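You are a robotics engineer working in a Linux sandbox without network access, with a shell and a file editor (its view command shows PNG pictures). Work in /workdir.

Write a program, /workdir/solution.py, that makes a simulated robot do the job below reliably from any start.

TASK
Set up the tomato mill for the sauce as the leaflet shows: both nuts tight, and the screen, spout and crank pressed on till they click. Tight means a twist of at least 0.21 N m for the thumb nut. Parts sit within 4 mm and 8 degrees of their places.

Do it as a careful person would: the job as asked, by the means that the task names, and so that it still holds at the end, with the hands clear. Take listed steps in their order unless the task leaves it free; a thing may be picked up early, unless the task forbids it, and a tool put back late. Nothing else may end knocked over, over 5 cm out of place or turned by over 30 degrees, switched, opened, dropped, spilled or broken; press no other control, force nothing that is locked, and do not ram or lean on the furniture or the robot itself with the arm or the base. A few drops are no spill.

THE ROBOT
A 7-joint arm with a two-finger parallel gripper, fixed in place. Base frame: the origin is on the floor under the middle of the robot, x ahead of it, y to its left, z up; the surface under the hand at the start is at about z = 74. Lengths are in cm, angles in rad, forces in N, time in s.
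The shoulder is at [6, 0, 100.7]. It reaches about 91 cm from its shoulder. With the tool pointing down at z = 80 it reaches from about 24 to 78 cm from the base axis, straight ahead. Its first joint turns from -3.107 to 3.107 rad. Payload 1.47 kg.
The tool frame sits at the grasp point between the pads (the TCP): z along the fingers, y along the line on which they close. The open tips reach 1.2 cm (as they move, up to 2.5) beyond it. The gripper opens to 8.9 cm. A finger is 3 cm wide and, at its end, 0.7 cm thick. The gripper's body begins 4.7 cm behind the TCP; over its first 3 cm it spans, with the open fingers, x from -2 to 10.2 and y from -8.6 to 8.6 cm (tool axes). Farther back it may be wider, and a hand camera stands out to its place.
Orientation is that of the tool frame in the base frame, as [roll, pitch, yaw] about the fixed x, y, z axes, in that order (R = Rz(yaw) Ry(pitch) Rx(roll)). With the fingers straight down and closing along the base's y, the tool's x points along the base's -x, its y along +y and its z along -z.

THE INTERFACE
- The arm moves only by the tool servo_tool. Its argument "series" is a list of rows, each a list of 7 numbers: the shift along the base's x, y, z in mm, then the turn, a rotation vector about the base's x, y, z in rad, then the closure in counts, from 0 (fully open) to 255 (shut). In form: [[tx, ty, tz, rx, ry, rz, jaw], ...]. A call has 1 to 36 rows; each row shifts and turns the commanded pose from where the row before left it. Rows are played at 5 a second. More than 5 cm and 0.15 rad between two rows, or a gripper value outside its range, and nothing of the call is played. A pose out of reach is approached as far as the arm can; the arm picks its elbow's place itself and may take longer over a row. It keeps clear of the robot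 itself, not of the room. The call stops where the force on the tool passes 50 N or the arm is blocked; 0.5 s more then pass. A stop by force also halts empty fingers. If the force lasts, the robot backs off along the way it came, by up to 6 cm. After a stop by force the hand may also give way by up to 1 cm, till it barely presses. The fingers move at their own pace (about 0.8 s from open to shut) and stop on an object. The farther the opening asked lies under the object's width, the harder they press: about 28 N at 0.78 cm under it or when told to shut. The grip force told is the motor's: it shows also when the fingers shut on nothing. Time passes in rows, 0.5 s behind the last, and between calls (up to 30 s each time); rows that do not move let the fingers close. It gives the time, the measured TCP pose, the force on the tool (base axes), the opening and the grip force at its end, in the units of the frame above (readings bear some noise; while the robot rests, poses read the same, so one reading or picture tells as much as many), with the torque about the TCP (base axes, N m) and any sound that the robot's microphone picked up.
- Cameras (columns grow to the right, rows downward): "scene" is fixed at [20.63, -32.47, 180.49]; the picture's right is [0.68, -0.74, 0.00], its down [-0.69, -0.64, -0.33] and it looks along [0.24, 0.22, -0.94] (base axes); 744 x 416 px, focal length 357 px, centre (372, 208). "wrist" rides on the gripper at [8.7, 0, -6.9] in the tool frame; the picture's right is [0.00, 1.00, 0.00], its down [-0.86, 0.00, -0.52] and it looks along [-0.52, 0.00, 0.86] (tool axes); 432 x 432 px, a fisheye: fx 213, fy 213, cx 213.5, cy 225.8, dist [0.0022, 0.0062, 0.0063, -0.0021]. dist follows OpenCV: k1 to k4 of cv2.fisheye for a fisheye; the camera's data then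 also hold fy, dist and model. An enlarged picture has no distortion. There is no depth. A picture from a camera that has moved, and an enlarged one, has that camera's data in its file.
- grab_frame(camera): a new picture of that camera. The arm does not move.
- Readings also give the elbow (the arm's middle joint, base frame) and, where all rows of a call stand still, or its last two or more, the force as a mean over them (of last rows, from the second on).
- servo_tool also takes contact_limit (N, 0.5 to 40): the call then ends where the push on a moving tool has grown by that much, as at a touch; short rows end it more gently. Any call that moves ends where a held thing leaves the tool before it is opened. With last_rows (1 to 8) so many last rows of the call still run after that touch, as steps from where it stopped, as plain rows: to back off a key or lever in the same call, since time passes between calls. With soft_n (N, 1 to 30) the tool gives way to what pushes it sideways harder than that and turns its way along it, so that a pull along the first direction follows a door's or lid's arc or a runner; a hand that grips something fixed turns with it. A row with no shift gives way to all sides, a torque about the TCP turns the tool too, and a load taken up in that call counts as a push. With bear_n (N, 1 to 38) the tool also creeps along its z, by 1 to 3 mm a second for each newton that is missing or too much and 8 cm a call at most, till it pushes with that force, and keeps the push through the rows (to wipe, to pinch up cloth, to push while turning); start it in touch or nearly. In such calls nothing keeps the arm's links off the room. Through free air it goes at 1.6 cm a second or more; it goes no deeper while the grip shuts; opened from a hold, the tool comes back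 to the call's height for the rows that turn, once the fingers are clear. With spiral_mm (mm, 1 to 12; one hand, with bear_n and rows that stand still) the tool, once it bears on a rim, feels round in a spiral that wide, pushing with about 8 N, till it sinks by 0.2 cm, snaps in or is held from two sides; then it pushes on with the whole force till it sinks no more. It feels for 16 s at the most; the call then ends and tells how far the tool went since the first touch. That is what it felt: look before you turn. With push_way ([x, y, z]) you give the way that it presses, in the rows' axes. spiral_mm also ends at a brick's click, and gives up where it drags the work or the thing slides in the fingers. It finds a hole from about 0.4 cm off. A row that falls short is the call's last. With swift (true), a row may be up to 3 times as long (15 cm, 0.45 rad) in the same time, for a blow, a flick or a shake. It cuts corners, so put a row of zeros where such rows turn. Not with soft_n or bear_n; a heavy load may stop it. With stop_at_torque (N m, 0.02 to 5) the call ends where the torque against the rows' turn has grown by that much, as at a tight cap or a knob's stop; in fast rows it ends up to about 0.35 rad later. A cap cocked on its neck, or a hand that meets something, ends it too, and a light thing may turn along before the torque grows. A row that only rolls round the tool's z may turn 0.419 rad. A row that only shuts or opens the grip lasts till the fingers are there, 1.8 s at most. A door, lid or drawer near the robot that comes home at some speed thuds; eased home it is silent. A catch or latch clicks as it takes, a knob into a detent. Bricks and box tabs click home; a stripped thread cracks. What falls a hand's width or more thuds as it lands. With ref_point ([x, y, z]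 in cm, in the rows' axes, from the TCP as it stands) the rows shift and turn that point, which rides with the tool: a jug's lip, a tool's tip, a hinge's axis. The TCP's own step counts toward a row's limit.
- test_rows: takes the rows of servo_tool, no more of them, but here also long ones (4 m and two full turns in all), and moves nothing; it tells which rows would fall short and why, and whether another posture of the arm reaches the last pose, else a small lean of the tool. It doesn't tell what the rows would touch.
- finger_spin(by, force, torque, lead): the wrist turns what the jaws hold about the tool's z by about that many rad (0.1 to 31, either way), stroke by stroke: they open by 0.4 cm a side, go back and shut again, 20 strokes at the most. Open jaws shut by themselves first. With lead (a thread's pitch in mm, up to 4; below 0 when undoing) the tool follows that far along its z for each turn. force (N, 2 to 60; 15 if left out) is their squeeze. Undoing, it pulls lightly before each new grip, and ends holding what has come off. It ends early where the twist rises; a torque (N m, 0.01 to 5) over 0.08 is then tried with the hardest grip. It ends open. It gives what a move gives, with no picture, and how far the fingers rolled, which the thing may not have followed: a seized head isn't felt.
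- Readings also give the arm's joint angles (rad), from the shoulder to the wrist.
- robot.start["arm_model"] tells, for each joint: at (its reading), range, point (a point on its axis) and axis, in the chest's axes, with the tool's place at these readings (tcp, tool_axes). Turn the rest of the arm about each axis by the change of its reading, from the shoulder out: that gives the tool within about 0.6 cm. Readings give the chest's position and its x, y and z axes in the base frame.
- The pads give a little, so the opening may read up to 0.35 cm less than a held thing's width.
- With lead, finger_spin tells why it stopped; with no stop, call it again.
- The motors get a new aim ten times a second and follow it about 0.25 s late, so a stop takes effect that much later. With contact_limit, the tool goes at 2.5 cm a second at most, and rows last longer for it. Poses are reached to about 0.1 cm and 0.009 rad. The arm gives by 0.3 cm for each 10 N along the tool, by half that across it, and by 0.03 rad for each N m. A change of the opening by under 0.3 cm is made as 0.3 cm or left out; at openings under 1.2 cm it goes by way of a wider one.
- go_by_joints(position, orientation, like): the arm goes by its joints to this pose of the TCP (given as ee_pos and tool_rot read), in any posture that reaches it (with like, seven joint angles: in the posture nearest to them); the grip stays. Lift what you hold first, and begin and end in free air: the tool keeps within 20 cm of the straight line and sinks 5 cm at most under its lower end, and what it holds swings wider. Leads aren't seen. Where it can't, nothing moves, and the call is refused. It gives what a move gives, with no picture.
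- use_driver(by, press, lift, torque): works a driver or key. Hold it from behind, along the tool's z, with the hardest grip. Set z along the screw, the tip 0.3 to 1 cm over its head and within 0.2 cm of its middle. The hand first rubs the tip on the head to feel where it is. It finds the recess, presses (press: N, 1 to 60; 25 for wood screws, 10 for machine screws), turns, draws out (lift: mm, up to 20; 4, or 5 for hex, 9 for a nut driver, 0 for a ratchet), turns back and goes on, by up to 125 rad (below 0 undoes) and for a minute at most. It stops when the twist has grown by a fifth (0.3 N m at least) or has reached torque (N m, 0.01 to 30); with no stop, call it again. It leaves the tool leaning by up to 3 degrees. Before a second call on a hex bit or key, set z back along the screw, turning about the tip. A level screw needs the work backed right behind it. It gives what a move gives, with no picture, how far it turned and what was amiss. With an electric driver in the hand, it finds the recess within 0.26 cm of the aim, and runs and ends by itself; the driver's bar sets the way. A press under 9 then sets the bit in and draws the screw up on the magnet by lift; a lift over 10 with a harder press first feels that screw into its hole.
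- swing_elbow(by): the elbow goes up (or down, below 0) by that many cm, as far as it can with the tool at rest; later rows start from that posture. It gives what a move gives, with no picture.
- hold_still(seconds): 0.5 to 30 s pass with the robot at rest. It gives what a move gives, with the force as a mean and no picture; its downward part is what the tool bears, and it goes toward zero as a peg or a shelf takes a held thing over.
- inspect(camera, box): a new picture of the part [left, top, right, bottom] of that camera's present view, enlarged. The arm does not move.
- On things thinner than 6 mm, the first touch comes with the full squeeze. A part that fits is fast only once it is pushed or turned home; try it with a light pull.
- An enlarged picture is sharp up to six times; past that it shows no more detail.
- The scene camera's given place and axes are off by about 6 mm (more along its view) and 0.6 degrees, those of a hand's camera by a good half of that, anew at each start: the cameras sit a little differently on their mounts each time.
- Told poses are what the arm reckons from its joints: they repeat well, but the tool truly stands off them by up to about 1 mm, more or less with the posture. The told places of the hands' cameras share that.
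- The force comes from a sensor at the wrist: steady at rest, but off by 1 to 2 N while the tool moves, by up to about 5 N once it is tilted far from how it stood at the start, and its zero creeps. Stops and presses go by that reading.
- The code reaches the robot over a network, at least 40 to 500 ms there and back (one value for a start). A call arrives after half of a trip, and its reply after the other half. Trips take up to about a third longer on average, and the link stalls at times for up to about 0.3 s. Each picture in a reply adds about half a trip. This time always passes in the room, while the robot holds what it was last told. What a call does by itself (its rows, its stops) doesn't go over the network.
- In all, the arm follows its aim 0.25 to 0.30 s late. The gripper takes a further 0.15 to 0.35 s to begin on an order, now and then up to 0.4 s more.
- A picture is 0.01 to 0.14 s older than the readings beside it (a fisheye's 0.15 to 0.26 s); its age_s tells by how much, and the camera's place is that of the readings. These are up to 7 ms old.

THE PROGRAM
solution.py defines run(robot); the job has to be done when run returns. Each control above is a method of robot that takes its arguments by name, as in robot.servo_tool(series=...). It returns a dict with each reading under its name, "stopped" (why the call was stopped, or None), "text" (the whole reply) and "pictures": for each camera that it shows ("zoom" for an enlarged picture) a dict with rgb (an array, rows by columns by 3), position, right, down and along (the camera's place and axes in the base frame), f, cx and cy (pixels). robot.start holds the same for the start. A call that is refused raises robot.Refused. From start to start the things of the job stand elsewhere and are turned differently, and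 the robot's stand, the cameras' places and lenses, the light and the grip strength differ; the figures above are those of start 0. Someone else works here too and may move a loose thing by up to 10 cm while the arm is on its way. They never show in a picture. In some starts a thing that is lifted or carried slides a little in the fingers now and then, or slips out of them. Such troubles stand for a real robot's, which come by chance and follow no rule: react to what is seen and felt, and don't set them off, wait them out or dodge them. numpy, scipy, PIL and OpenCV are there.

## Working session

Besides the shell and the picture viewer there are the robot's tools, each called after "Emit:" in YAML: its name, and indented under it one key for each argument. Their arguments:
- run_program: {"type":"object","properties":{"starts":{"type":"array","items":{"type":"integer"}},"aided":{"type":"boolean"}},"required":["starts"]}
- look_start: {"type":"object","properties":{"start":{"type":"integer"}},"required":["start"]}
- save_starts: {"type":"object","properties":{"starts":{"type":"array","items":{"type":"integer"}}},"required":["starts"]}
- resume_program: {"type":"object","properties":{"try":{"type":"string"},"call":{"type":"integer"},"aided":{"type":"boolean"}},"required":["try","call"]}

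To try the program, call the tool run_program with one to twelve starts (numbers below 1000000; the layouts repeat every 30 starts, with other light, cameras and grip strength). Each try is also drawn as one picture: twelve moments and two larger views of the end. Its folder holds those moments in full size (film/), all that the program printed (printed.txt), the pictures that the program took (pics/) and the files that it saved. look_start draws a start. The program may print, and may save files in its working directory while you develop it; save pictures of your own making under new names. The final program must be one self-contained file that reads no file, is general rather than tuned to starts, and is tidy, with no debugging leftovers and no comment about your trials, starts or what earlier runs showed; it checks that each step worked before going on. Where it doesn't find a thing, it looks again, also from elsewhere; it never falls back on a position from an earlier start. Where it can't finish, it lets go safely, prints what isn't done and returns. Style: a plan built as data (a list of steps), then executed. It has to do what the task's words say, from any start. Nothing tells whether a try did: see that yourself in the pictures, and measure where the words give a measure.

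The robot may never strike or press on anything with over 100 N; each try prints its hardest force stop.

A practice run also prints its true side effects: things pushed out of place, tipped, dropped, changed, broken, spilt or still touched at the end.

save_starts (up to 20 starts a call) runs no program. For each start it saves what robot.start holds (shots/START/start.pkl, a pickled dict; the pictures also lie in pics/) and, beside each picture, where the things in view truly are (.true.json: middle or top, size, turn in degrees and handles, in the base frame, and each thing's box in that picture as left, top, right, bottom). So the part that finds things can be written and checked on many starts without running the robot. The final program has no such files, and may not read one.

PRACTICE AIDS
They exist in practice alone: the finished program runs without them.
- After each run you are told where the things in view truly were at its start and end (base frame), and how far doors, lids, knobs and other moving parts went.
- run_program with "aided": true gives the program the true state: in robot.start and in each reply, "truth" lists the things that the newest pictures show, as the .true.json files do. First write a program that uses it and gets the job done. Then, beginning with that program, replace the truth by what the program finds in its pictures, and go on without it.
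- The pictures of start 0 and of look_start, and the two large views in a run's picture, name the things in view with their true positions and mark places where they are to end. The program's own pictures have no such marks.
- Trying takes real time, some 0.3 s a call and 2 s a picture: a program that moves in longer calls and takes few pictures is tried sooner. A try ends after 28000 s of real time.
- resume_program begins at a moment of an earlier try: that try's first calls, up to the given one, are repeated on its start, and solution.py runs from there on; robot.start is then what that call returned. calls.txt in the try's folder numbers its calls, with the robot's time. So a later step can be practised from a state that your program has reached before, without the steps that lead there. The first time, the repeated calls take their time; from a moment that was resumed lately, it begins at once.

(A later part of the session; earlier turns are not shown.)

```bash
cd /workdir/dev; sed -n 318,405p src/8_work.py; cat src/4_arm.py
```

```text
    @property
    def locked(self):
        return self.tight or any(self.clicks[-1:])

    @property
    def in_place(self):
        askew = angle_between(self.part, self.lined_up(self.part, self.seat))
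        return max(abs(self.left), self.astray) < 0.3 and askew < 0.13

    @property
    def done(self):
        return self.in_place and (self.locked or not self.step.locks)

    def attempt(self):
        """Does what is still to do. A part that does not go home is taken off for a fresh start,
        unless it has clicked."""
        if self.name not in self.bench.mill:
            self.pick()
            self.bring()
            self.put()
        elif self.step.push and not self.done:
            self.straighten()
            self.put()
        if not self.done and self.step.finish and self.astray < 0.8:
            self.step.finish(self)
            self.check()
        if not self.done:
            if not (self.tight or any(self.clicks)):
                self.take_off()
            self.fail("the {} did not go home")
        if any(step.parent == self.name for step in PLAN):
            self.book_level()

    def book_level(self):
        """The seat fixes the part's height and tilt more exactly than a picture tells them."""
        level = upright(*self.part[:2, 3], self.seat[2, 3], heading(self.part))
        self.bench.poses[self.name] = self.lined_up(self.part, level)

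    def review(self):
        """Looks once more whether the part is still in its place."""
        bench, middle = self.bench, middle_of(self.name, self.seat)
        if bench.visit(bench.vantage(middle, distance, bench.azimuth(middle) + side, -0.1)
                       for distance, side in product((28, 34), (2.4, -2.4, 1.2, -1.2))):
            self.check()
            if not self.in_place:
                self.attempt()

    def aim_at(self, distance):
        """The tool pose that holds the part that far from its seat."""
        return shifted(self.lined_up(self.part, self.seat), -distance * self.way) @ inverse(self.bench.in_hand)

    def measure_mill(self):
        """Takes a picture of the seat's surroundings and finds the drift in it."""
        bench = self.bench
        names = [name for name in sorted(bench.mill)
                 if name != self.name and (name != "base" or self.step.parent == "base")]
        members = [(kind_of(name), bench.poses[name]) for name in names]
        points = np.vstack([self.points(*member) for member in members])
        picture = self.camera.zoom(points[np.linalg.norm(points - self.seat[:3, 3], axis=1) < 10])
        match = fit(members, self.drift, [picture], (0.08, 0.08, 0.05, 0.002, 0.002, 0.003), frame(self.seat[:3, 3]),
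                    (0.25, 0.15, 0.08, 0.06), [*bench.bodies([self.name, *names]), (self.kind, self.part)])
        if match.share > 0.35:
            self.drift = match.pose

    def sight(self):
        """Measures the held part and its seat from where the hand stands."""
        self.arm.rest()
        if self.measure_held() == np.inf:
            self.fail("the {} is not seen in the hand")
        self.measure_mill()

    def bring(self):
        bench, arm, step = self.bench, self.arm, self.step
        stance = self.placing(bench.in_hand, arm.width, bench.cloud([self.name]))
        if stance is None:
            self.fail("the {} cannot be brought to its seat in this grip")
        bench.travel(stance.path[0], stance.postures[0])
        self.sight()
        if step.run > step.sight:
            arm.line(self.aim_at(step.run))
            if not arm.line(self.aim_at(step.sight), 0.5, contact_limit=6):
                self.fail("the {} met something before its seat")
            self.sight()
        arm.line(self.aim_at(step.sight))
        self.idle, self.heard = arm.force, len(arm.clicks)

    def straighten(self):
        """Grasps a part that hangs loose on the mill and lifts it back onto its line."""
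# ---------------------------------------------------------------- the arm

class Trouble(Exception):
    """Something did not go as planned, maybe with a certain part."""

    def __init__(self, words, part=None):
        super().__init__(words)
        self.part = part


class Hopeless(Exception):
    """All that the program can try has been tried."""


class Chain:
    """The arm's kinematics, for choosing postures and for seeing ahead where the tool will pass."""

    def __init__(self, start):
        model = start["arm_model"]
        chest = frame(start["chest position"], squared(start["chest axes"]))
        self.zero = np.array(model["at"])
        self.low, self.high = np.transpose(model["range"])
        self.points = carry(chest, model["point"])
        self.axes = unit(model["axis"]) @ chest[:3, :3].T
        self.tool = chest @ frame(model["tcp"], squared(model["tool_axes"]))
        self.shoulder, elbow, wrist, flange = self.points[[1, 3, 5, 6]]
        self.hand = (self.tool[:3, 3] - wrist) @ self.axes[6]
        links = [elbow - self.shoulder, wrist - elbow, cross(flange - wrist, self.axes[6])]
        self.reach = np.linalg.norm(links, axis=1).sum()

    def forward(self, joints):
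        """The tool's pose, and a point and the direction of each joint's axis."""
        axes, place, lines = np.eye(3), np.zeros(3), []
        for point, axis, angle in zip(self.points, self.axes, joints - self.zero):
            lines.append((axes @ point + place, axes @ axis))
            axes = axes @ turn(axis * angle)
            place = lines[-1][0] - axes @ point
        return (frame(place, axes) @ self.tool, *np.swapaxes(lines, 0, 1))

    def solve(self, goal, seed=None, swing=0.0):
        """A posture that reaches the goal with room to spare, or None. `swing` sets the elbow aside."""
        out = goal[:3, 3] - self.hand * goal[:3, 2] - self.shoulder
        if np.linalg.norm(out) > self.reach:
            return None
        joints = np.array([np.arctan2(out[1], out[0]), 0, swing, 1.7, 0, 1.3, 0] if seed is None else seed, float)
        rest = swing if seed is None else seed[2]
        for i in range(40):
            pose, points, axes = self.forward(joints)
            error = np.r_[(goal[:3, 3] - pose[:3, 3]) / 30, cv2.Rodrigues(goal[:3, :3] @ pose[:3, :3].T)[0].ravel()]
            if i > 5 and np.linalg.norm(error) < 1e-3:
                joints[6] = wrap(joints[6])
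                inside = ((joints > self.low + 0.15) & (joints < self.high - 0.15)).all()
                return joints if inside and joints[3] > 0.6 else None
            slopes = np.vstack([np.cross(axes, pose[:3, 3] - points).T / 30, axes.T])
            back = slopes.T @ np.linalg.inv(slopes @ slopes.T + 1e-3 * np.eye(6))
            wish = np.array([0, 0, rest - joints[2], 0, -0.2 * joints[4], 0, 0]) * (i < 8)
            step = back @ (error - slopes @ wish) + wish
            joints += step / max(1, abs(step[:6]).max() / 0.5)
            joints[:6] = np.clip(joints[:6], self.low[:6], self.high[:6])
        return None

    def follow(self, goals):
        """Postures for poses that the tool is to pass on short straight ways, or None."""
        for swing in (0.0, 0.6, -0.6):
            postures = [self.solve(goals[0], swing=swing)]
            for goal in goals[1:]:
                if postures[-1] is not None:
                    postures.append(self.solve(goal, postures[-1]))
            if postures[-1] is not None and np.ptp(postures, axis=0).max() < 1.5:
                return postures
        return None


class Arm:
    """The robot's controls in terms of poses. `aim` is the commanded pose, `tool` the measured one."""

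    def __init__(self, robot):
        self.robot, self.chain = robot, Chain(robot.start)
        self.counts, self.clicks = 0, []
        self.aim = self.note(robot.start).copy()

    def note(self, reply):
        self.reply = reply
        self.tool = frame(reply["ee_pos"], Rotation.from_euler("xyz", reply["tool_rot"]).as_matrix())
        self.joints, self.width = np.array(reply["joint angles"]), reply["gripper_width"]
        self.force, self.torque = np.array(reply["force"]), np.array(reply["torque"])
        self.listen(reply)
        return self.tool

    def listen(self, reply):
        """Notes the fits that are heard to take (True) or to come apart (False)."""
        heard = "".join(line for line in reply["text"].splitlines() if line.startswith("heard"))
        self.clicks += [sound != "pop" for sound in re.findall("click|snap|pop", heard)]
        return reply

    def play(self, rows, **limits):
        """Plays rows of (shift, turn) that all go one way; tells whether they ran to their end."""
        series = [[*map(float, 10 * row[:3]), *map(float, row[3:]), self.counts] for row in rows]
        self.note(self.robot.servo_tool(series=series, **limits))
        way = np.sum(rows, 0)
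        if self.reply["stopped"] and "contact_limit" in limits:
            way = way * ((self.tool - self.aim)[:3, 3] @ way[:3]) / (way[:3] @ way[:3])
        self.aim = frame(self.aim[:3, 3] + way[:3], turn(way[3:]) @ self.aim[:3, :3])
        if set(limits) - {"contact_limit"} or (self.reply["stopped"] and not limits):
            self.aim = self.tool
        return not self.reply["stopped"]

    def line(self, goal, pace=2.0, **limits):
        """Goes straight to the goal, `pace` cm a row; tells whether it got there."""
        way = np.r_[goal[:3, 3] - self.aim[:3, 3], turn_of(goal[:3, :3] @ self.aim[:3, :3].T)]
        count = int(max(np.linalg.norm(way[:3]) / pace, np.linalg.norm(way[3:]) / 0.1)) + 1
        return all(self.play([way / count] * min(36, count - done), **limits) for done in range(0, count, 36))

    def set_jaws(self, width):
        """The opening for the next rows."""
        self.counts = int(np.clip(round((WIDEST - width) / 0.035), 0, 255))

    def jaws(self, width):
        self.set_jaws(width)
        self.play([np.zeros(6)])

    def strokes(self, count, angle, opening, torque):
        """Opens, rolls back, shuts and rolls on, `count` times; tells whether the twist stayed under the limit."""
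        series = []
        for width, rows, roll in ((opening, 3, -angle), (0, 4, angle)) * count:
            self.set_jaws(width)
            series += [[0.0] * 6 + [self.counts]]
            series += [[0, 0, 0, *map(float, self.aim[:3, 2] * roll / rows), self.counts]] * rows
        self.note(self.robot.servo_tool(series=series, stop_at_torque=torque))
        if self.reply["stopped"]:
            self.aim = self.tool
        return not self.reply["stopped"]

    def swing(self, goal, posture, short=False):
        """Goes by the joints, in short legs where that is refused; tells whether it got there."""
        axes = goal[:3, :3]
        angles = np.arctan2(axes[2, 1], axes[2, 2]), -np.arcsin(np.clip(axes[2, 0], -1, 1)), heading(goal)
        try:
            self.note(self.robot.go_by_joints(position=goal[:3, 3].tolist(), orientation=list(map(float, angles)),
                                              like=posture.tolist()))
        except self.robot.Refused:
            if short:
                return self.line(goal)
            legs = np.linspace(self.joints, posture, int(abs(posture - self.joints).max() / 0.3) + 2)[1:-1]
            return (all(self.swing(self.chain.forward(leg)[0], leg, True) for leg in legs)
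                    and self.swing(goal, posture, True))
        self.aim = self.tool if self.reply["stopped"] else goal
        return not self.reply["stopped"]

    def rest(self):
        self.note(self.robot.hold_still(seconds=0.5))


class Camera:
    """The camera on the hand. Its place is reckoned from the tool's, so that eye and hand share their errors."""

    def __init__(self, arm):
        self.arm, first = arm, arm.robot.start["pictures"]["wrist"]
        axes = squared([first["right"], first["down"], first["along"]])
        self.mount = inverse(arm.tool) @ frame(first["position"], axes)
        self.lens = self.developed(first)

    def developed(self, data):
        return Picture(data, self.arm.tool @ self.mount, (hand_shape(self.arm.width), self.arm.tool))

    def wide(self):
        return self.developed(self.arm.listen(self.arm.robot.grab_frame(camera="wrist"))["pictures"]["wrist"])

    def zoom(self, points, margin=0.6):
        """A picture of the points and of `margin` cm round them, enlarged where that shows more."""
        view = self.lens.taken_from(self.arm.tool @ self.mount)
        pixels = np.clip(view.project(points), 0, view.size)
        low, high = pixels.min(0), pixels.max(0)
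        half = max((high - low).max() / 2 + margin * view.scale(points.mean(0)), view.size[0] / 12)
        if half > 0.33 * view.size[0]:
            return self.wide()
        middle = np.clip((low + high) / 2, half, view.size - half)
        box = [int(v) for v in (*(middle - half), *(middle + half))]
        return self.developed(self.arm.listen(self.arm.robot.inspect(camera="wrist", box=box))["pictures"]["zoom"])
```

```bash
cd /workdir/dev; cat src/6_survey.py; cat x6.py; cat mk; cat tr; ls /workdir /workdir/tries 2>/dev/null | tail -30
```

```text
# ---------------------------------------------------------------- finding the things

LEVEL, ANYHOW = (1, 1, 0.05, 0, 0, 0.1), (1, 1, 0.5, 0.08, 0.08, 0.15)
FROM_AFAR = (0.9, 0.6, 0.4, 0.25, 0.15)
NEARBY = np.vstack([patch(ORIGIN, 2.1, 0.3) + rise * EZ for rise in np.arange(-0.6, 3.1, 0.4)])


def calibrate(bench, pose):
    """Fits the base and the camera's mounting together to pictures from all round."""
    pictures = []
    for side, x, distance, tilt in ((-2.6, 0, 22, 0), (-1.6, 20, 32, 0.45), (-0.9, -2, 30, -0.1), (0, 0, 22, 0),
                                    (0.7, 18, 28, 0), (1.5, -2, 32, 0.45), (2.5, 0, 22, 0)):
        point = carry(pose, (x, 0, 3))
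        if bench.visit(bench.vantage(point, distance + more, bench.azimuth(point) + side, tilt) for more in (0, 4, -4)):
            pictures.append(bench.camera.zoom(carry(pose, SKINS["base"])))
    match = fit(bench.group("base"), pose, pictures, (1, 1, 0.02, 0.001, 0.001, 0.05),
                reaches=np.geomspace(1.2, 0.08, 10), camera_slack=(0.4, 0.4, 0.6, 0.008, 0.008, 0.008))
    if len(pictures) < 5 or match.share < 0.5:
        return False
    bench.camera.mount = bench.camera.mount @ match.fix
    bench.poses.update(base=match.pose, leaflet=match.pose @ LEAFLET)
    return True


def find_base(bench):
    shoulder = bench.arm.chain.shoulder

    def in_reach(places):
        return abs(np.linalg.norm(places[..., :2] - shoulder[:2], axis=-1) - 55) < 25

    for azimuth in (None, 0.3, -0.5, 1.1, -1.3, 1.9):
        if azimuth is not None:
            point = np.r_[shoulder[:2], TABLE] + 42 * turn(EZ * azimuth) @ EX
            bench.visit([bench.vantage(point, 48, azimuth, 0.54)])
        pictures = [bench.camera.wide()]
        for score, pose in seek(LOOKS["base"][0], bench.group("base"), shoulder, 90, in_reach, pictures, most=2):
            middle = carry(pose, (9, 0, 3))
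            views = (bench.vantage(middle, 42, bench.azimuth(middle) + side, 0.3) for side in (-1.5, 1.5, 0))
            if score < 0.15 or not bench.visit(views):
                continue
            match = fit(bench.group("base"), pose, [bench.camera.zoom(carry(pose, SKINS["base"]), 3.0)],
                        (2, 2, 0.3, 0.005, 0.005, 0.1), reaches=(2.0, 1.5, 1.0, 0.7, 0.5, 0.3, 0.2))
            if match.share > 0.45:
                bench.poses.update(base=match.pose, leaflet=match.pose @ LEAFLET)
                if calibrate(bench, upright(*match.pose[:2, 3], TABLE, heading(match.pose))):
                    return
    raise Hopeless("the mill's base was not found")


def free_ground(bench, level):
    """Tells which places lie on the work area and are not taken by a known thing that reaches over the level."""
    cloud = bench.cloud()
    taken = cKDTree(cloud[cloud[:, 2] > level, :2])

    def allowed(places):
        free = bench.in_area(places)
        free[free] = taken.query(places[free][:, :2], distance_upper_bound=1.0)[0] > 0.9
        return free
    return allowed


def overview(bench, points, sides, distance=44):
    """Wide pictures straight down on the points."""
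    return [bench.camera.wide() for point in points
            if bench.visit(bench.vantage(point, distance, bench.azimuth(point) + side, 0.5) for side in sides)]


def middle_of(name, pose):
    return carry(pose, SKINS[kind_of(name)].mean(0))


def size_of(kind):
    return np.ptp(SKINS[kind], axis=0).max()


def nudged(members, pose, pictures):
    """The pose, shifted a little to where it suits the pictures best; for a small thing, in each of many headings."""
    kind = members[0][0]
    yaws = np.arange(12 if size_of(kind) < 6 else 1) * np.pi / 6
    poses = [spun(pose, yaw, middle_of(kind, pose)) for yaw in yaws]
    return map(shifted, poses, NEARBY[scan(members, poses, NEARBY, pictures, 0.25).argmax(1)])


def confirm(bench, name, leads, rough=False):
    """Takes a close look at places where the thing may be, each with a list of poses, till it is seen beyond doubt.
    Records the best match, if that is good enough. A thing that has moved is looked at from two sides;
    with `rough` it may lie a little off all the poses."""
    members, moved, best = bench.group(name), name in bench.moved, Match(None, 0.5, None)
    for guesses in leads:
        points = np.vstack([carry(pose @ place, SKINS[kind][::3]) for pose in guesses for kind, place in members])
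        middle, pictures = points.mean(0), []
        for side in (1.2, -1.2, 0):
            views = (bench.vantage(middle, distance, bench.azimuth(middle) + side, tilt)
                     for distance, tilt in product((32, 38), (0.25, 0.55)))
            if len(pictures) <= moved and bench.visit(views):
                pictures.append(bench.camera.zoom(points, 2.0))
        if rough and pictures:
            guesses = list(chain(guesses, *(nudged(members, pose, pictures) for pose in guesses)))
        matches = bench.matches(name, guesses, pictures, ANYHOW if moved else LEVEL, FROM_AFAR)
        best = next((match for match in matches
                     if match.share > best.share and bench.credible(name, match.pose, pictures)), best)
        if best.share > 0.6:
            break
    if best.pose is not None:
        bench.poses.update({name: best.pose, **{part: best.pose @ place for part, place in members[1:]}})
    return best.pose is not None


def search(bench, name, centre, radius, pictures):
    """Follows up the places where the pictures may show the thing; tells whether it was found.
    One that has moved may have toppled, or have landed on something low."""
    moved, leads = name in bench.moved, []
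    allowed = free_ground(bench, TABLE + 1.8 if moved else 0)
    scored = [item for look in LOOKS[kind_of(name)][:None if moved else 1]
              for item in seek(look, bench.group(name), centre, radius, allowed, pictures)]
    poses = [pose for score, pose in sorted(scored, key=lambda item: -item[0]) if score > 0.12]
    while poses:
        near = [apart(middle_of(name, pose), middle_of(name, poses[0])) < 3 for pose in poses]
        leads.append(list(compress(poses, near)) + [spun(poses[0], np.pi)] * (name == "housing"))
        poses = list(compress(poses, np.logical_not(near)))
    return confirm(bench, name, leads, moved)


def attitudes(kind, step):
    """Poses that touch the table with the thing's middle over the origin, their turns `step` apart:
    all that are not too high for a turned part, those near the usual rest for another."""
    if kind in SPINS:
        turns = [turn(EZ * yaw) @ turn(EY * pitch) @ turn(cross(SPINS[kind], EX) * np.pi / 2)
                 for pitch in np.arange(-1.5, 1.55, step) for yaw in np.arange(0, 2 * np.pi, step / np.cos(pitch))]
    else:
        turns = [turn(EZ * yaw) @ turn(tilt) @ LOOKS[kind][0].rest[:3, :3]
                 for yaw, tilt in product(np.arange(0, 2 * np.pi, step), patch(ORIGIN, 0.5, step))]
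    for axes in turns:
        points = SKINS[kind] @ axes.T
        middle, lowest = points.mean(0), points[:, 2].min()
        if middle[2] - lowest < 8:
            yield frame((-middle[0], -middle[1], TABLE - lowest), axes)


def rummage(bench, name, place):
    """Searches round the place, by edges alone, for a part that may have come to rest anyhow on other things."""
    kind, point = kind_of(name), np.r_[place[:2], TABLE + 3]
    pictures = [bench.camera.zoom(patch(point, 14, 2) + point[2] * EZ)
                for side, tilt in ((0, 0.54), (1.2, 0.25), (-1.2, 0.25), (2.4, 0.1))
                if bench.visit(bench.vantage(point, far, bench.azimuth(point) + side, tilt) for far in (36, 32, 40))]
    if not pictures:
        return False
    grain = np.clip(0.085 * size_of(kind), 0.3, 0.7)
    poses, line = list(attitudes(kind, 3.3 * grain / size_of(kind))), np.arange(0, 8, 1.2 * grain)
    block, scored = np.array(list(product(line - 4, line - 4, line))), []
    for shifts in block + patch(point, 12, 8)[:, None]:
        scores = scan(bench.group(name), poses, shifts, pictures, grain, count=50)
        scored += [(scores[i].max(), shifted(poses[i], shifts[scores[i].argmax()]))
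                   for i in np.argsort(-scores.max(1))[:6]]
    guesses = [pose for _, pose in sorted(scored, key=lambda item: -item[0])[:24]]
    keep(pictures, f'rummage{bench.arm.robot.n}.pkl'); save_state(bench, f'r{bench.arm.robot.n}'); log('RUMMAGE', name, point, len(poses), np.sort([s for s, _ in scored])[-4:])  #DBG
    leads = ([match.pose] for match in bench.matches(name, guesses, pictures, ANYHOW, FROM_AFAR)
             if match.share > 0.36 and bench.credible(name, match.pose, pictures))
    return confirm(bench, name, list(islice(leads, 3)), True)


def survey(bench, names):
    """Finds the named things anywhere on the work area, from other sides if need be."""
    base = bench.poses["base"]
    for sides, stations in (((0, 0.5, -0.5), ((-30, -8), (3, -8), (36, -8))),
                            ((1.6, -1.6), ((-36, 5), (-14, -14), (20, -14), (42, 0))),
                            ((-1.6, 1.6), ((-42, -10), (-22, 10), (3, -16), (8, 12), (36, 8)))):
        pictures = overview(bench, carry(base, [(x, y, 0) for x, y in stations]), sides)
        names = [name for name in names if not (pictures and search(bench, name, carry(base, (4, 0, 0)), 68, pictures))]
        if not names:
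            return
    raise Hopeless("not found: " + ", ".join(names))


def look_again(bench, name, place=None, others=()):
    """Finds a thing that may have moved: where it was or in the other poses, then round the place, then anywhere."""
    holder, last = bench.holder_of(name), bench.poses.get(name)
    if holder:
        look_again(bench, holder)
        if last is None or apart(last[:3, 3], bench.poses[name][:3, 3]) > 0.6:
            return
    bench.moved.add(name)
    for member in (name, *(part for part, _ in bench.group(name)[1:])):
        bench.poses.pop(member, None)
    if last is not None:
        place = middle_of(name, last) if place is None else place
        for poses, rough in ((others, False), ([last], True)):
            if any(apart(middle_of(name, pose), place) < 10 for pose in poses) and confirm(bench, name, [poses], rough):
                return
        pictures = overview(bench, [np.r_[place[:2], TABLE]], (0, 0.8, -0.8), 36)
        if pictures and search(bench, name, place, 14, pictures) or name in GRIPS and rummage(bench, name, place):
            return
    survey(bench, [name])
RNG = None; DROP = {}
def let_go(self):
    b, arm = self.bench, self.arm
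    arm.set_jaws(arm.width + 1.2); a = RNG.uniform(0, 6.3)
    arm.play([np.r_[0.25 * np.cos(a), 0.25 * np.sin(a), 0.2, 0, 0, 0]] * 5); arm.jaws(0); arm.robot.hold_still(seconds=2)
    arm.robot.grab_frame(camera='scene')
    log('DROPPED', self.name, DROP.pop(self.name), self.part[:3, 3], [(t['centre'], t['tilt']) for t in arm.robot.truth or [] if self.kind in t['name'] and 'rest' not in t['name']])
    self.feel()
_bring = Fitter.bring
def bring(self):
    b, arm = self.bench, self.arm
    if self.name in DROP:
        f = DROP[self.name]
        if f < 0: arm.line(shifted(arm.aim, 5 * f * EZ))
        else:
            st = self.placing(b.in_hand, arm.width, b.cloud([self.name]))
            route = np.array([arm.joints, *b.route(st.path[0], st.postures[0])])
            d = np.r_[0, np.cumsum([np.linalg.norm((arm.chain.forward(p)[0] - arm.chain.forward(q)[0])[:3, 3]) + 1e-3 for p, q in zip(route, route[1:])])]
            q = np.array([np.interp(f * d[-1], d, c) for c in route.T])
            for p in [*route[1:][d[1:] < f * d[-1]], q]:
                for j in np.linspace(arm.joints, p, int((abs(p - arm.joints) / LONGEST_SWING).max()) + 2)[1:]: arm.swing(arm.chain.forward(j)[0], j)
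        let_go(self)
    _bring(self)
Fitter.bring = bring
_run = run
def run(robot):
    global RNG
    RNG = np.random.default_rng(int(robot.start['pictures']['wrist']['rgb'].sum()) + SEED)
    for i in RNG.choice(POOL, COUNT, replace=False): DROP[PLAN[i].part] = round(RNG.uniform(-0.5, 0.9), 2)
    log('PLANNED', DROP); _run(robot)
#!/bin/bash
# mk RUN STATE LAST "python settings" [patch files...]   (STATE = 3 or t123; with t123 put FIRST=k in the settings)
cd /workdir/dev; r=$1; s=$2; l=$3; c=$4; shift 4; f=${s%%[a-z]*}
{ echo "STATE='/workdir/runs/$r/state_$s.pkl'; FIRST=${f:-0}; LAST=$l; $c"; cat "$@" /dev/null x5.py; } > /tmp/xx.py; python3 build.py /tmp/xx.py; grep "== state $s at" ../runs/$r/log.txt
#!/bin/bash
# tr RUN [n]: the lines before each trouble
grep -B${2:-4} "^TROUBLE" /workdir/runs/$1/log.txt | grep -v "^--" | sed 's/ T \[[^]]*\]//; s/the commanded pose.*//' | cut -c1-${3:-170}
/workdir:
dev
pics
runs
shots
solution.py
start0
```

```bash
cd /workdir/runs; ls -d 051*; cd /workdir/dev; for r in $(ls -d ../runs/051*1005* ../runs/051*1009*); do echo "#### $r"; ./tr $(basename $r) 5 190 | head -70; done
```

```text
051_start1000
051_start1001
051_start1002
051_start1003
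051_start1004
051_start1005
051_start1006
051_start1007
051_start1008
051_start1009
051_start1010
051_start1011
#### ../runs/051_start1005
  #95 servo t207 r750 [0. 0. 0.]  [32.75 30.91 83.43] F [ 0.1 -0.7 -0.2] w 7.390 0.000  mean force: [0.02, -0.77, -0.24]
  #96 servo t209 r752 [ 0.01  0.04 -4.5 ] {'contact_limit': 5} [32.75 30.88 78.88] F [-0.4 -0.2 -0.5] w 7.390 0.000  
  #97 servo t211 r754 [0. 0. 0.]  [32.74 30.87 78.89] F [-0.3 -0.3 -0.4] w 5.450 28.000  mean force: [-0.39, -0.2, -0.39]
  #98 servo t214 r759 [-0.01 -0.    6.  ] {'contact_limit': 15} [32.75 30.85 84.96] F [-0.4 -0.3 -0.1] w 4.390 0.100  stopped in row 12: the held thing left the tool; 
  #99 servo t218 r762 [ 0.01  0.   -6.06] {'contact_limit': 4} [32.73 30.85 78.83] F [ 0.  -0.3 -0.5] w 0.000 22.500  
TROUBLE the cup did not come along
 fit23 cup share 0.69 [30.74 32.59 76.54] yaw 140.4 moved [-0.03 -0.01 -0.08] [-0.01 -0.15  0.1 ]  n1 first 0.69
  #126 servo t281 r866 [ 5.09 -6.43 -6.97] {'contact_limit': 5} [25.49 38.34 80.42] F [0.  0.3 1.3] w 7.390 0.200  
 fit24 cup share 0.46 [30.7  32.63 76.55] yaw 140.7 moved [ 0.06 -0.01  0.02] [ 0.02  0.27 -0.01]  n1 first 0.46
  #128 servo t282 r867 [0. 0. 0.]  [25.47 38.37 80.44] F [-0.1  0.3  1.2] w 7.390 0.100  mean force: [-0.05, 0.34, 1.24]
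  #129 servo t285 r869 [ 2.09 -2.63 -2.92] {'contact_limit': 5} [26.8  36.75 78.51] F [-0.8  0.3  1.5] w 7.390 0.000  stopped in row 8: the force on the tool changed by as much as was asked;
TROUBLE the hand met something on its way to the cup
 fit26 cup share 0.70 [30.71 32.62 76.52] yaw 141.3 moved [ 0.   -0.03  0.06] [-0.05 -0.47  0.25]  n1 first 0.70
  #148 servo t320 r908 [ 5.19 -6.59 -6.91] {'contact_limit': 5} [25.59 38.34 80.55] F [0.1 0.6 0.7] w 7.390 0.100  
 fit27 cup share 0.48 [30.69 32.63 76.55] yaw 141.6 moved [0.03 0.   0.03] [ 0.02  0.29 -0.  ]  n1 first 0.48
  #150 servo t322 r911 [0. 0. 0.]  [25.57 38.37 80.57] F [0.1 0.7 0.7] w 7.390 0.000  mean force: [0.1, 0.58, 0.82]
  #151 servo t324 r912 [ 2.1  -2.66 -2.91] {'contact_limit': 5} [26.82 36.69 78.81] F [-0.9  0.5  2. ] w 7.390 0.000  stopped in row 8: the force on the tool changed by as much as was asked;
TROUBLE the hand met something on its way to the cup
 fit36 cup share 0.70 [30.78 32.6  76.52] yaw 145.9 moved [-0.06 -0.03 -0.01] [-0.04 -0.19  0.15]  n1 first 0.70
  #215 servo t459 r1078 [ 5.19 -6.51 -6.97] {'contact_limit': 5} [25.68 38.25 80.45] F [-0.2  0.6  1.2] w 7.390 0.100  
 fit37 cup share 0.47 [30.69 32.63 76.58] yaw 146.5 moved [0.08 0.03 0.06] [ 0.04  0.29 -0.05]  n1 first 0.47
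  #217 servo t460 r1080 [0. 0. 0.]  [25.65 38.26 80.46] F [-0.2  0.6  1. ] w 7.390 0.100  mean force: [-0.13, 0.59, 1.04]
  #218 servo t462 r1082 [ 2.05 -2.65 -2.88] {'contact_limit': 5} [26.85 36.79 78.71] F [-1.1  0.4  1.4] w 7.390 0.000  stopped in row 8: the force on the tool changed by as much as was asked
TROUBLE the hand met something on its way to the cup
 fit39 cup share 0.70 [30.71 32.64 76.56] yaw 146.9 moved [ 0.02 -0.02  0.01] [-0.07 -0.32  0.29]  n1 first 0.70
  #237 servo t498 r1120 [ 5.08 -6.48 -6.91] {'contact_limit': 5} [25.49 38.44 80.64] F [0.  0.3 1. ] w 7.390 0.100  
 fit40 cup share 0.50 [30.72 32.63 76.58] yaw 147.6 moved [-0.02  0.    0.02] [ 0.05  0.32 -0.01]  n1 first 0.50
  #239 servo t499 r1122 [0. 0. 0.]  [25.47 38.48 80.66] F [0.  0.3 1. ] w 7.390 0.100  mean force: [-0.02, 0.31, 1.0]
  #240 servo t501 r1123 [ 2.14 -2.68 -2.93] {'contact_limit': 5} [26.87 36.79 78.81] F [-1.  -0.1  2.5] w 7.390 0.100  stopped in row 9: the force on the tool changed by as much as was asked
TROUBLE the hand met something on its way to the cup
 fit42 cup share 0.70 [30.72 32.62 76.56] yaw 149.2 moved [-0.02 -0.04  0.01] [-0.06 -0.25  0.15]  n1 first 0.70
  #259 servo t537 r1161 [ 5.14 -6.47 -6.92] {'contact_limit': 5} [25.41 38.43 80.67] F [0.  0.3 0.8] w 7.390 0.000  
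 fit43 cup share 0.48 [30.7  32.61 76.56] yaw 150.2 moved [0.01 0.02 0.  ] [ 0.07  0.34 -0.06]  n1 first 0.48
  #261 servo t538 r1162 [0. 0. 0.]  [25.39 38.45 80.65] F [0.  0.1 0.9] w 7.390 0.000  mean force: [-0.01, 0.11, 0.98]
  #262 servo t541 r1164 [ 2.11 -2.69 -2.95] {'contact_limit': 5} [26.81 36.65 78.67] F [-0.7  0.4  0.9] w 7.390 0.100  stopped in row 9: the force on the tool changed by as much as was asked
TROUBLE the hand met something on its way to the cup
 fit45 cup share 0.70 [30.74 32.61 76.52] yaw 151.0 moved [-0.04 -0.04 -0.02] [-0.07 -0.26  0.19]  n1 first 0.70
  #281 servo t576 r1204 [ 5.15 -6.49 -6.96] {'contact_limit': 5} [25.4  38.46 80.43] F [-0.1  0.3  1. ] w 7.390 0.000  
 fit46 cup share 0.49 [30.69 32.64 76.56] yaw 151.8 moved [0.06 0.01 0.04] [ 0.06  0.23 -0.08]  n1 first 0.49
  #283 servo t577 r1206 [0. 0. 0.]  [25.41 38.45 80.43] F [0.  0.3 1. ] w 7.390 0.000  mean force: [-0.12, 0.28, 1.01]
  #284 servo t580 r1208 [ 2.08 -2.65 -2.9 ] {'contact_limit': 5} [26.79 36.74 78.45] F [-0.7  0.2  0.7] w 7.390 0.100  stopped in row 8: the force on the tool changed by as much as was asked
TROUBLE the hand met something on its way to the cup
#### ../runs/051_start1009
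  #75 servo t169 r702 [ 0.    0.   -2.35]  [51.28 20.5  83.13] F [-0.1 -0.3 -1.3] w 0.640 27.900  
  #76 servo t170 r704 [ 1.22 -0.25  1.  ]  [52.54 20.24 84.12] F [-0.4  0.1 -0.1] w 1.880 0.000  
  #77 servo t171 r705 [0. 0. 0.]  [52.54 20.25 84.11] F [-0.3  0.1 -0.2] w 0.000 22.700  mean force: [-0.28, 0.12, -0.1]
  #78 hold_ t174 r707  {'seconds': 2} [52.54 20.25 84.11] F [-0.2  0.  -0.1] w 0.000 22.600  mean force: [-0.33, 0.12, -0.09]
DROPPED bowl -0.470 [50.46 23.9  78.66] [([50.6, 21.7, 76.5], 0)]
TROUBLE the bowl has slipped out of the fingers
  #149 servo t269 r834 [0. 0. 0.]  [21.54 63.81 83.24] F [-0.1  0.   0.2] w 7.600 0.100  mean force: [-0.19, 0.04, 0.17]
  #150 servo t272 r836 [-0.02  0.06 -4.48] {'contact_limit': 5} [21.53 63.83 78.75] F [-0.4  0.2  0.1] w 7.600 0.000  
  #151 servo t274 r840 [0. 0. 0.]  [21.49 63.9  78.8 ] F [ 0.1 -0.8  0.2] w 5.600 27.500  mean force: [-0.26, -0.34, 0.56]
  #152 servo t277 r846 [ 0. -0.  6.] {'contact_limit': 15} [21.41 63.88 82.99] F [ 0.   0.5 -1.7] w 4.670 26.900  stopped in row 10: the held thing left the tool; 
  #153 servo t278 r848 [-0.    0.   -4.26] {'contact_limit': 4} [21.43 63.94 82.82] F [ 0.5  0.4 -1.4] w 4.640 26.000  stopped in row 3: the force on the tool changed by as much as was asked
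TROUBLE the housing did not come along
  #203 servo t353 r949 [ 0.   0.  -2.4]  [22.69 41.94 80.42] F [-0.5  0.2  0.1] w 2.750 28.400  
  #204 servo t355 r951 [-1.25 -0.09  1.  ]  [21.42 41.88 81.39] F [-0.4  0.4  0. ] w 3.970 0.100  
  #205 servo t356 r952 [0. 0. 0.]  [21.44 41.88 81.39] F [-0.2  0.5 -0.2] w 0.000 23.000  mean force: [-0.36, 0.42, -0.04]
  #206 hold_ t359 r953  {'seconds': 2} [21.44 41.88 81.38] F [-0.5  0.4  0. ] w 0.000 22.200  mean force: [-0.38, 0.45, -0.07]
DROPPED far nut -0.480 [21.43 41.88 78.58] [([24.6, 40.9, 75.3], 90), ([16.9, 40.9, 75.0], 0)]
TROUBLE the far nut has slipped out of the fingers
  #224 go_by t384 r980   [22.87 42.96 96.62] F [-0.4  0.3  0.1] w 8.870 0.100 [ 1.11 -0.08 -0.01  2.17  0.28  0.99 -1.39] 
  #225 hold_ t385 r981  {'seconds': 0.5} [22.84 42.95 96.61] F [-0.6  0.1  0.2] w 8.870 0.000  mean force: [-0.45, 0.29, 0.17]
  #227 go_by t389 r984   [27.51 40.95 96.65] F [-0.6  0.3  0.1] w 8.870 0.000 [ 0.97 -0.08  0.21  2.16 -0.26  0.99  1.37] 
  #228 hold_ t390 r985  {'seconds': 0.5} [27.51 40.95 96.65] F [-0.8  0.1  0.2] w 8.870 0.100  mean force: [-0.76, 0.23, 0.18]
 fit42 nut share 0.77 [23.64 41.27 75.17] yaw -28.6 moved [ 1.06  0.21 -1.13] [  6.89 -90.29 -16.65]  n65 first 0.37
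TROUBLE no grip on the far nut is in reach
  #237 go_by t414 r1032   [22.8  42.79 96.66] F [-0.1  0.3  0. ] w 8.870 0.100 [ 1.05 -0.09  0.04  2.17  0.29  0.99 -1.4 ] 
  #238 hold_ t415 r1033  {'seconds': 0.5} [22.79 42.79 96.67] F [-0.1  0.2  0. ] w 8.870 0.000  mean force: [-0.1, 0.42, -0.01]
  #240 go_by t419 r1037   [27.39 40.74 96.64] F [-0.9  0.2  0. ] w 8.870 0.000 [ 1.06 -0.09  0.12  2.17 -0.28  0.99  1.39] 
  #241 hold_ t420 r1038  {'seconds': 0.5} [27.4  40.71 96.65] F [-0.8  0.3  0. ] w 8.870 0.000  mean force: [-0.68, 0.24, -0.1]
 fit43 nut share 0.76 [23.64 41.28 75.11] yaw 154.0 moved [ 0.    0.01 -0.06] [0.09 0.16 0.59]  n13 first 0.76
TROUBLE no grip on the far nut is in reach
  #274 go_by t485 r1126   [22.81 42.85 96.63] F [-0.2  0.6  0. ] w 8.870 0.100 [ 1.17 -0.08 -0.07  2.17  0.28  0.99 -1.39] 
  #275 hold_ t486 r1126  {'seconds': 0.5} [22.79 42.85 96.63] F [-0.2  0.3 -0.3] w 8.870 0.100  mean force: [-0.21, 0.38, -0.11]
  #277 go_by t490 r1130   [27.39 40.74 96.59] F [-0.7  0.7 -0.1] w 8.870 0.100 [ 1.02 -0.09  0.17  2.17 -0.26  0.99  1.38] 
  #278 hold_ t491 r1131  {'seconds': 0.5} [27.41 40.74 96.6 ] F [-0.6  0.6  0. ] w 8.870 0.000  mean force: [-0.72, 0.6, -0.12]
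 fit48 nut share 0.80 [23.62 41.29 75.23] yaw 111.7 moved [0.02 0.03 0.09] [ 0.04 -0.07 -0.08]  n13 first 0.80
TROUBLE no grip on the far nut is in reach
  #287 go_by t509 r1158   [22.77 42.87 96.73] F [-0.2  0.1  0.4] w 8.870 0.000 [ 1.09 -0.09  0.01  2.17  0.29  0.99 -1.4 ] 
  #288 hold_ t510 r1159  {'seconds': 0.5} [22.78 42.83 96.71] F [-0.4  0.4  0.3] w 8.870 0.100  mean force: [-0.34, 0.44, 0.28]
  #290 go_by t514 r1163   [27.4  40.74 96.66] F [-0.5  0.4  0.1] w 8.870 0.100 [ 1.12 -0.09  0.06  2.17 -0.27  0.99  1.38] 
  #291 hold_ t515 r1164  {'seconds': 0.5} [27.4  40.74 96.66] F [-0.7  0.3  0.1] w 8.870 0.100  mean force: [-0.7, 0.41, 0.07]
 fit49 nut share 0.77 [23.65 41.27 75.21] yaw 66.1 moved [-0.03 -0.02 -0.02] [-0.11  0.04 -0.19]  n13 first 0.77
TROUBLE no grip on the far nut is in reach
  #300 go_by t533 r1192   [22.74 42.83 96.66] F [-0.4  0.3  0. ] w 8.870 0.000 [ 1.18 -0.09 -0.08  2.17  0.27  0.99 -1.38] 
  #301 hold_ t534 r1193  {'seconds': 0.5} [22.75 42.83 96.66] F [-0.6  0.2  0.1] w 8.870 0.000  mean force: [-0.38, 0.36, 0.04]
  #303 go_by t539 r1197   [27.42 40.75 96.71] F [-0.2  0.3  0.3] w 8.870 0.100 [ 1.03 -0.09  0.15  2.17 -0.26  0.99  1.38] 
  #304 hold_ t540 r1198  {'seconds': 0.5} [27.45 40.73 96.66] F [-0.5  0.2  0.3] w 8.870 0.100  mean force: [-0.28, 0.28, 0.25]
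 fit50 nut share 0.77 [23.67 41.29 75.16] yaw 49.7 moved [ 0.03 -0.01 -0.05] [-0.05 -0.03  0.02]  n13 first 0.77
TROUBLE no grip on the far nut is in reach
  #313 go_by t558 r1235   [22.81 42.84 96.58] F [-0.1  0.6  0.2] w 8.870 0.000 [ 1.21 -0.09 -0.11  2.18  0.28  0.99 -1.39] 
  #314 hold_ t558 r1236  {'seconds': 0.5} [22.81 42.85 96.6 ] F [0.  0.5 0.2] w 8.870 0.100  mean force: [-0.06, 0.62, 0.26]
  #316 go_by t563 r1239   [27.42 40.71 96.59] F [-0.9  0.5 -0.3] w 8.870 0.100 [ 1.06 -0.09  0.13  2.17 -0.27  0.99  1.38] 
  #317 hold_ t564 r1240  {'seconds': 0.5} [27.42 40.71 96.68] F [-0.7  0.2 -0.1] w 8.870 0.000  mean force: [-0.87, 0.39, -0.08]
 fit51 nut share 0.76 [23.66 41.32 75.21] yaw 42.5 moved [0.01 0.02 0.05] [-0.02 -0.01 -0.5 ]  n13 first 0.76
TROUBLE no grip on the far nut is in reach
```

```bash
cd /workdir/runs; grep -A1 "left the tool" 0[2-5]*/log.txt | grep -v "^--" | sed 's/\/log.txt//; s/ T \[[^]]*\]//; s/the commanded pose.*//; s/ r[0-9]* / /' | cut -c1-200 | head -90
```

```text
023_start0:  #403 servo t922 [0. 0. 0.] {'bear_n': 38, 'push_way': [-0.260166609980339, 0.9655636293604047, 0.0004612024517065257]} [52.86  5.34 87.37] F [-1.4  2.3  0.5] w 5.600 8.000  mean force: [9
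023_start0-left -4.463 [0. 0. 0. 0. 0. 0.] [-4.463, 0.013, -0.007, 0.0, -0.01, -0.001]
033_start7:  #223 go_by t481   [26.32 55.09 97.51] F [-0.2 -0.3  0.3] w 0.000 18.600 [ 1.19  0.4   0.04  1.49 -0.02  1.25  1.42] heard: thud | stopped: the held thing left the tool; 
033_start7:TROUBLE the arm was stopped on its way: the held thing left the tool; 
033_start7-  #224 hold_ t482  {'seconds': 0.5} [26.63 55.14 97.64] F [-0.4 -0.2 -0.2] w 0.000 18.200  mean force: [-0.3, 0.0, -0.19]
036_start17:  #123 servo t264 [ 0. -0.  6.] {'contact_limit': 15} [15.31 67.57 81.62] F [ 0.2 -0.1 -2.8] w 4.600 27.400  stopped in row 7: the held thing left the tool; 
036_start17-  #124 servo t266 [-0.    0.   -2.92]  [15.39 68.03 81.28] F [ -0.5 -10.   29.7] w 4.600 27.600  
036_start21:  #123 servo t270 [ 0. -0.  6.] {'contact_limit': 15} [59.56 37.94 81.76] F [-0.5  0.4 -2. ] w 4.590 5.300  stopped in row 7: the held thing left the tool; 
036_start21-  #124 servo t272 [-0.    0.   -3.07]  [59.91 38.18 81.25] F [-9.8 -6.3 32.6] w 4.590 27.400  
039_start20:  #328 servo t581 [0. 0. 0.]  [24.14 39.51 76.78] F [ 0.7 -1.3 -0.7] w 0.000 23.200  mean force: [0.62, -1.1, -0.2] | stopped in row 1: the held thing left the tool; 
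039_start20-TROUBLE the far nut is not between the fingers
042_start52:  #407 go_by t922   [ 55.28 -12.34  87.94] F [-0.3 -0.3 -0.1] w 0.000 22.300 [-0.29  0.24  0.03  2.01  0.04  0.92 -0.13] stopped: the held thing left the tool; 
042_start52:TROUBLE the arm was stopped on its way: the held thing left the tool; 
042_start52-  #408 hold_ t924  {'seconds': 0.5} [ 55.31 -12.21  87.94] F [ 0.   0.1 -0.5] w 0.000 23.000  mean force: [0.08, 0.12, -0.42]
044_start32:  #390 servo t906 [ 0.   -0.01  6.  ] {'contact_limit': 15} [32.97 26.96 82.75] F [-0.3  0.   0. ] w 0.000 22.900  stopped in row 9: the held thing left the tool; 
044_start32-TROUBLE the bush has slipped out of the fingers
051_start1000:  #136 go_by t281   [54.01  8.93 92.32] F [ 0.3  0.3 -0.1] w 0.000 21.500 [ 0.15  0.11  0.04  2.04 -0.01  1.    0.63] stopped: the held thing left the tool; 
051_start1000:TROUBLE the arm was stopped on its way: the held thing left the tool; 
051_start1000-  #137 hold_ t282  {'seconds': 0.5} [54.    8.79 92.32] F [ 0.2 -0.1 -0.1] w 0.000 21.500  mean force: [0.14, -0.16, -0.16]
051_start1003:  #456 servo t1076 [-0.3  -0.04  5.99] {'contact_limit': 15} [ 70.25 -32.72  83.91] F [ 0.1 -0.4 -0.4] w 0.000 22.800  stopped in row 7: the held thing left the tool; 
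051_start1003-TROUBLE the spout has slipped out of the fingers
051_start1005:  #98 servo t214 [-0.01 -0.    6.  ] {'contact_limit': 15} [32.75 30.85 84.96] F [-0.4 -0.3 -0.1] w 4.390 0.100  stopped in row 12: the held thing left the tool; 
051_start1005-  #99 servo t218 [ 0.01  0.   -6.06] {'contact_limit': 4} [32.73 30.85 78.83] F [ 0.  -0.3 -0.5] w 0.000 22.500  
051_start1009:  #152 servo t277 [ 0. -0.  6.] {'contact_limit': 15} [21.41 63.88 82.99] F [ 0.   0.5 -1.7] w 4.670 26.900  stopped in row 10: the held thing left the tool; 
051_start1009-  #153 servo t278 [-0.    0.   -4.26] {'contact_limit': 4} [21.43 63.94 82.82] F [ 0.5  0.4 -1.4] w 4.640 26.000  stopped in row 3: the force on the tool changed by as much as was asked;
```

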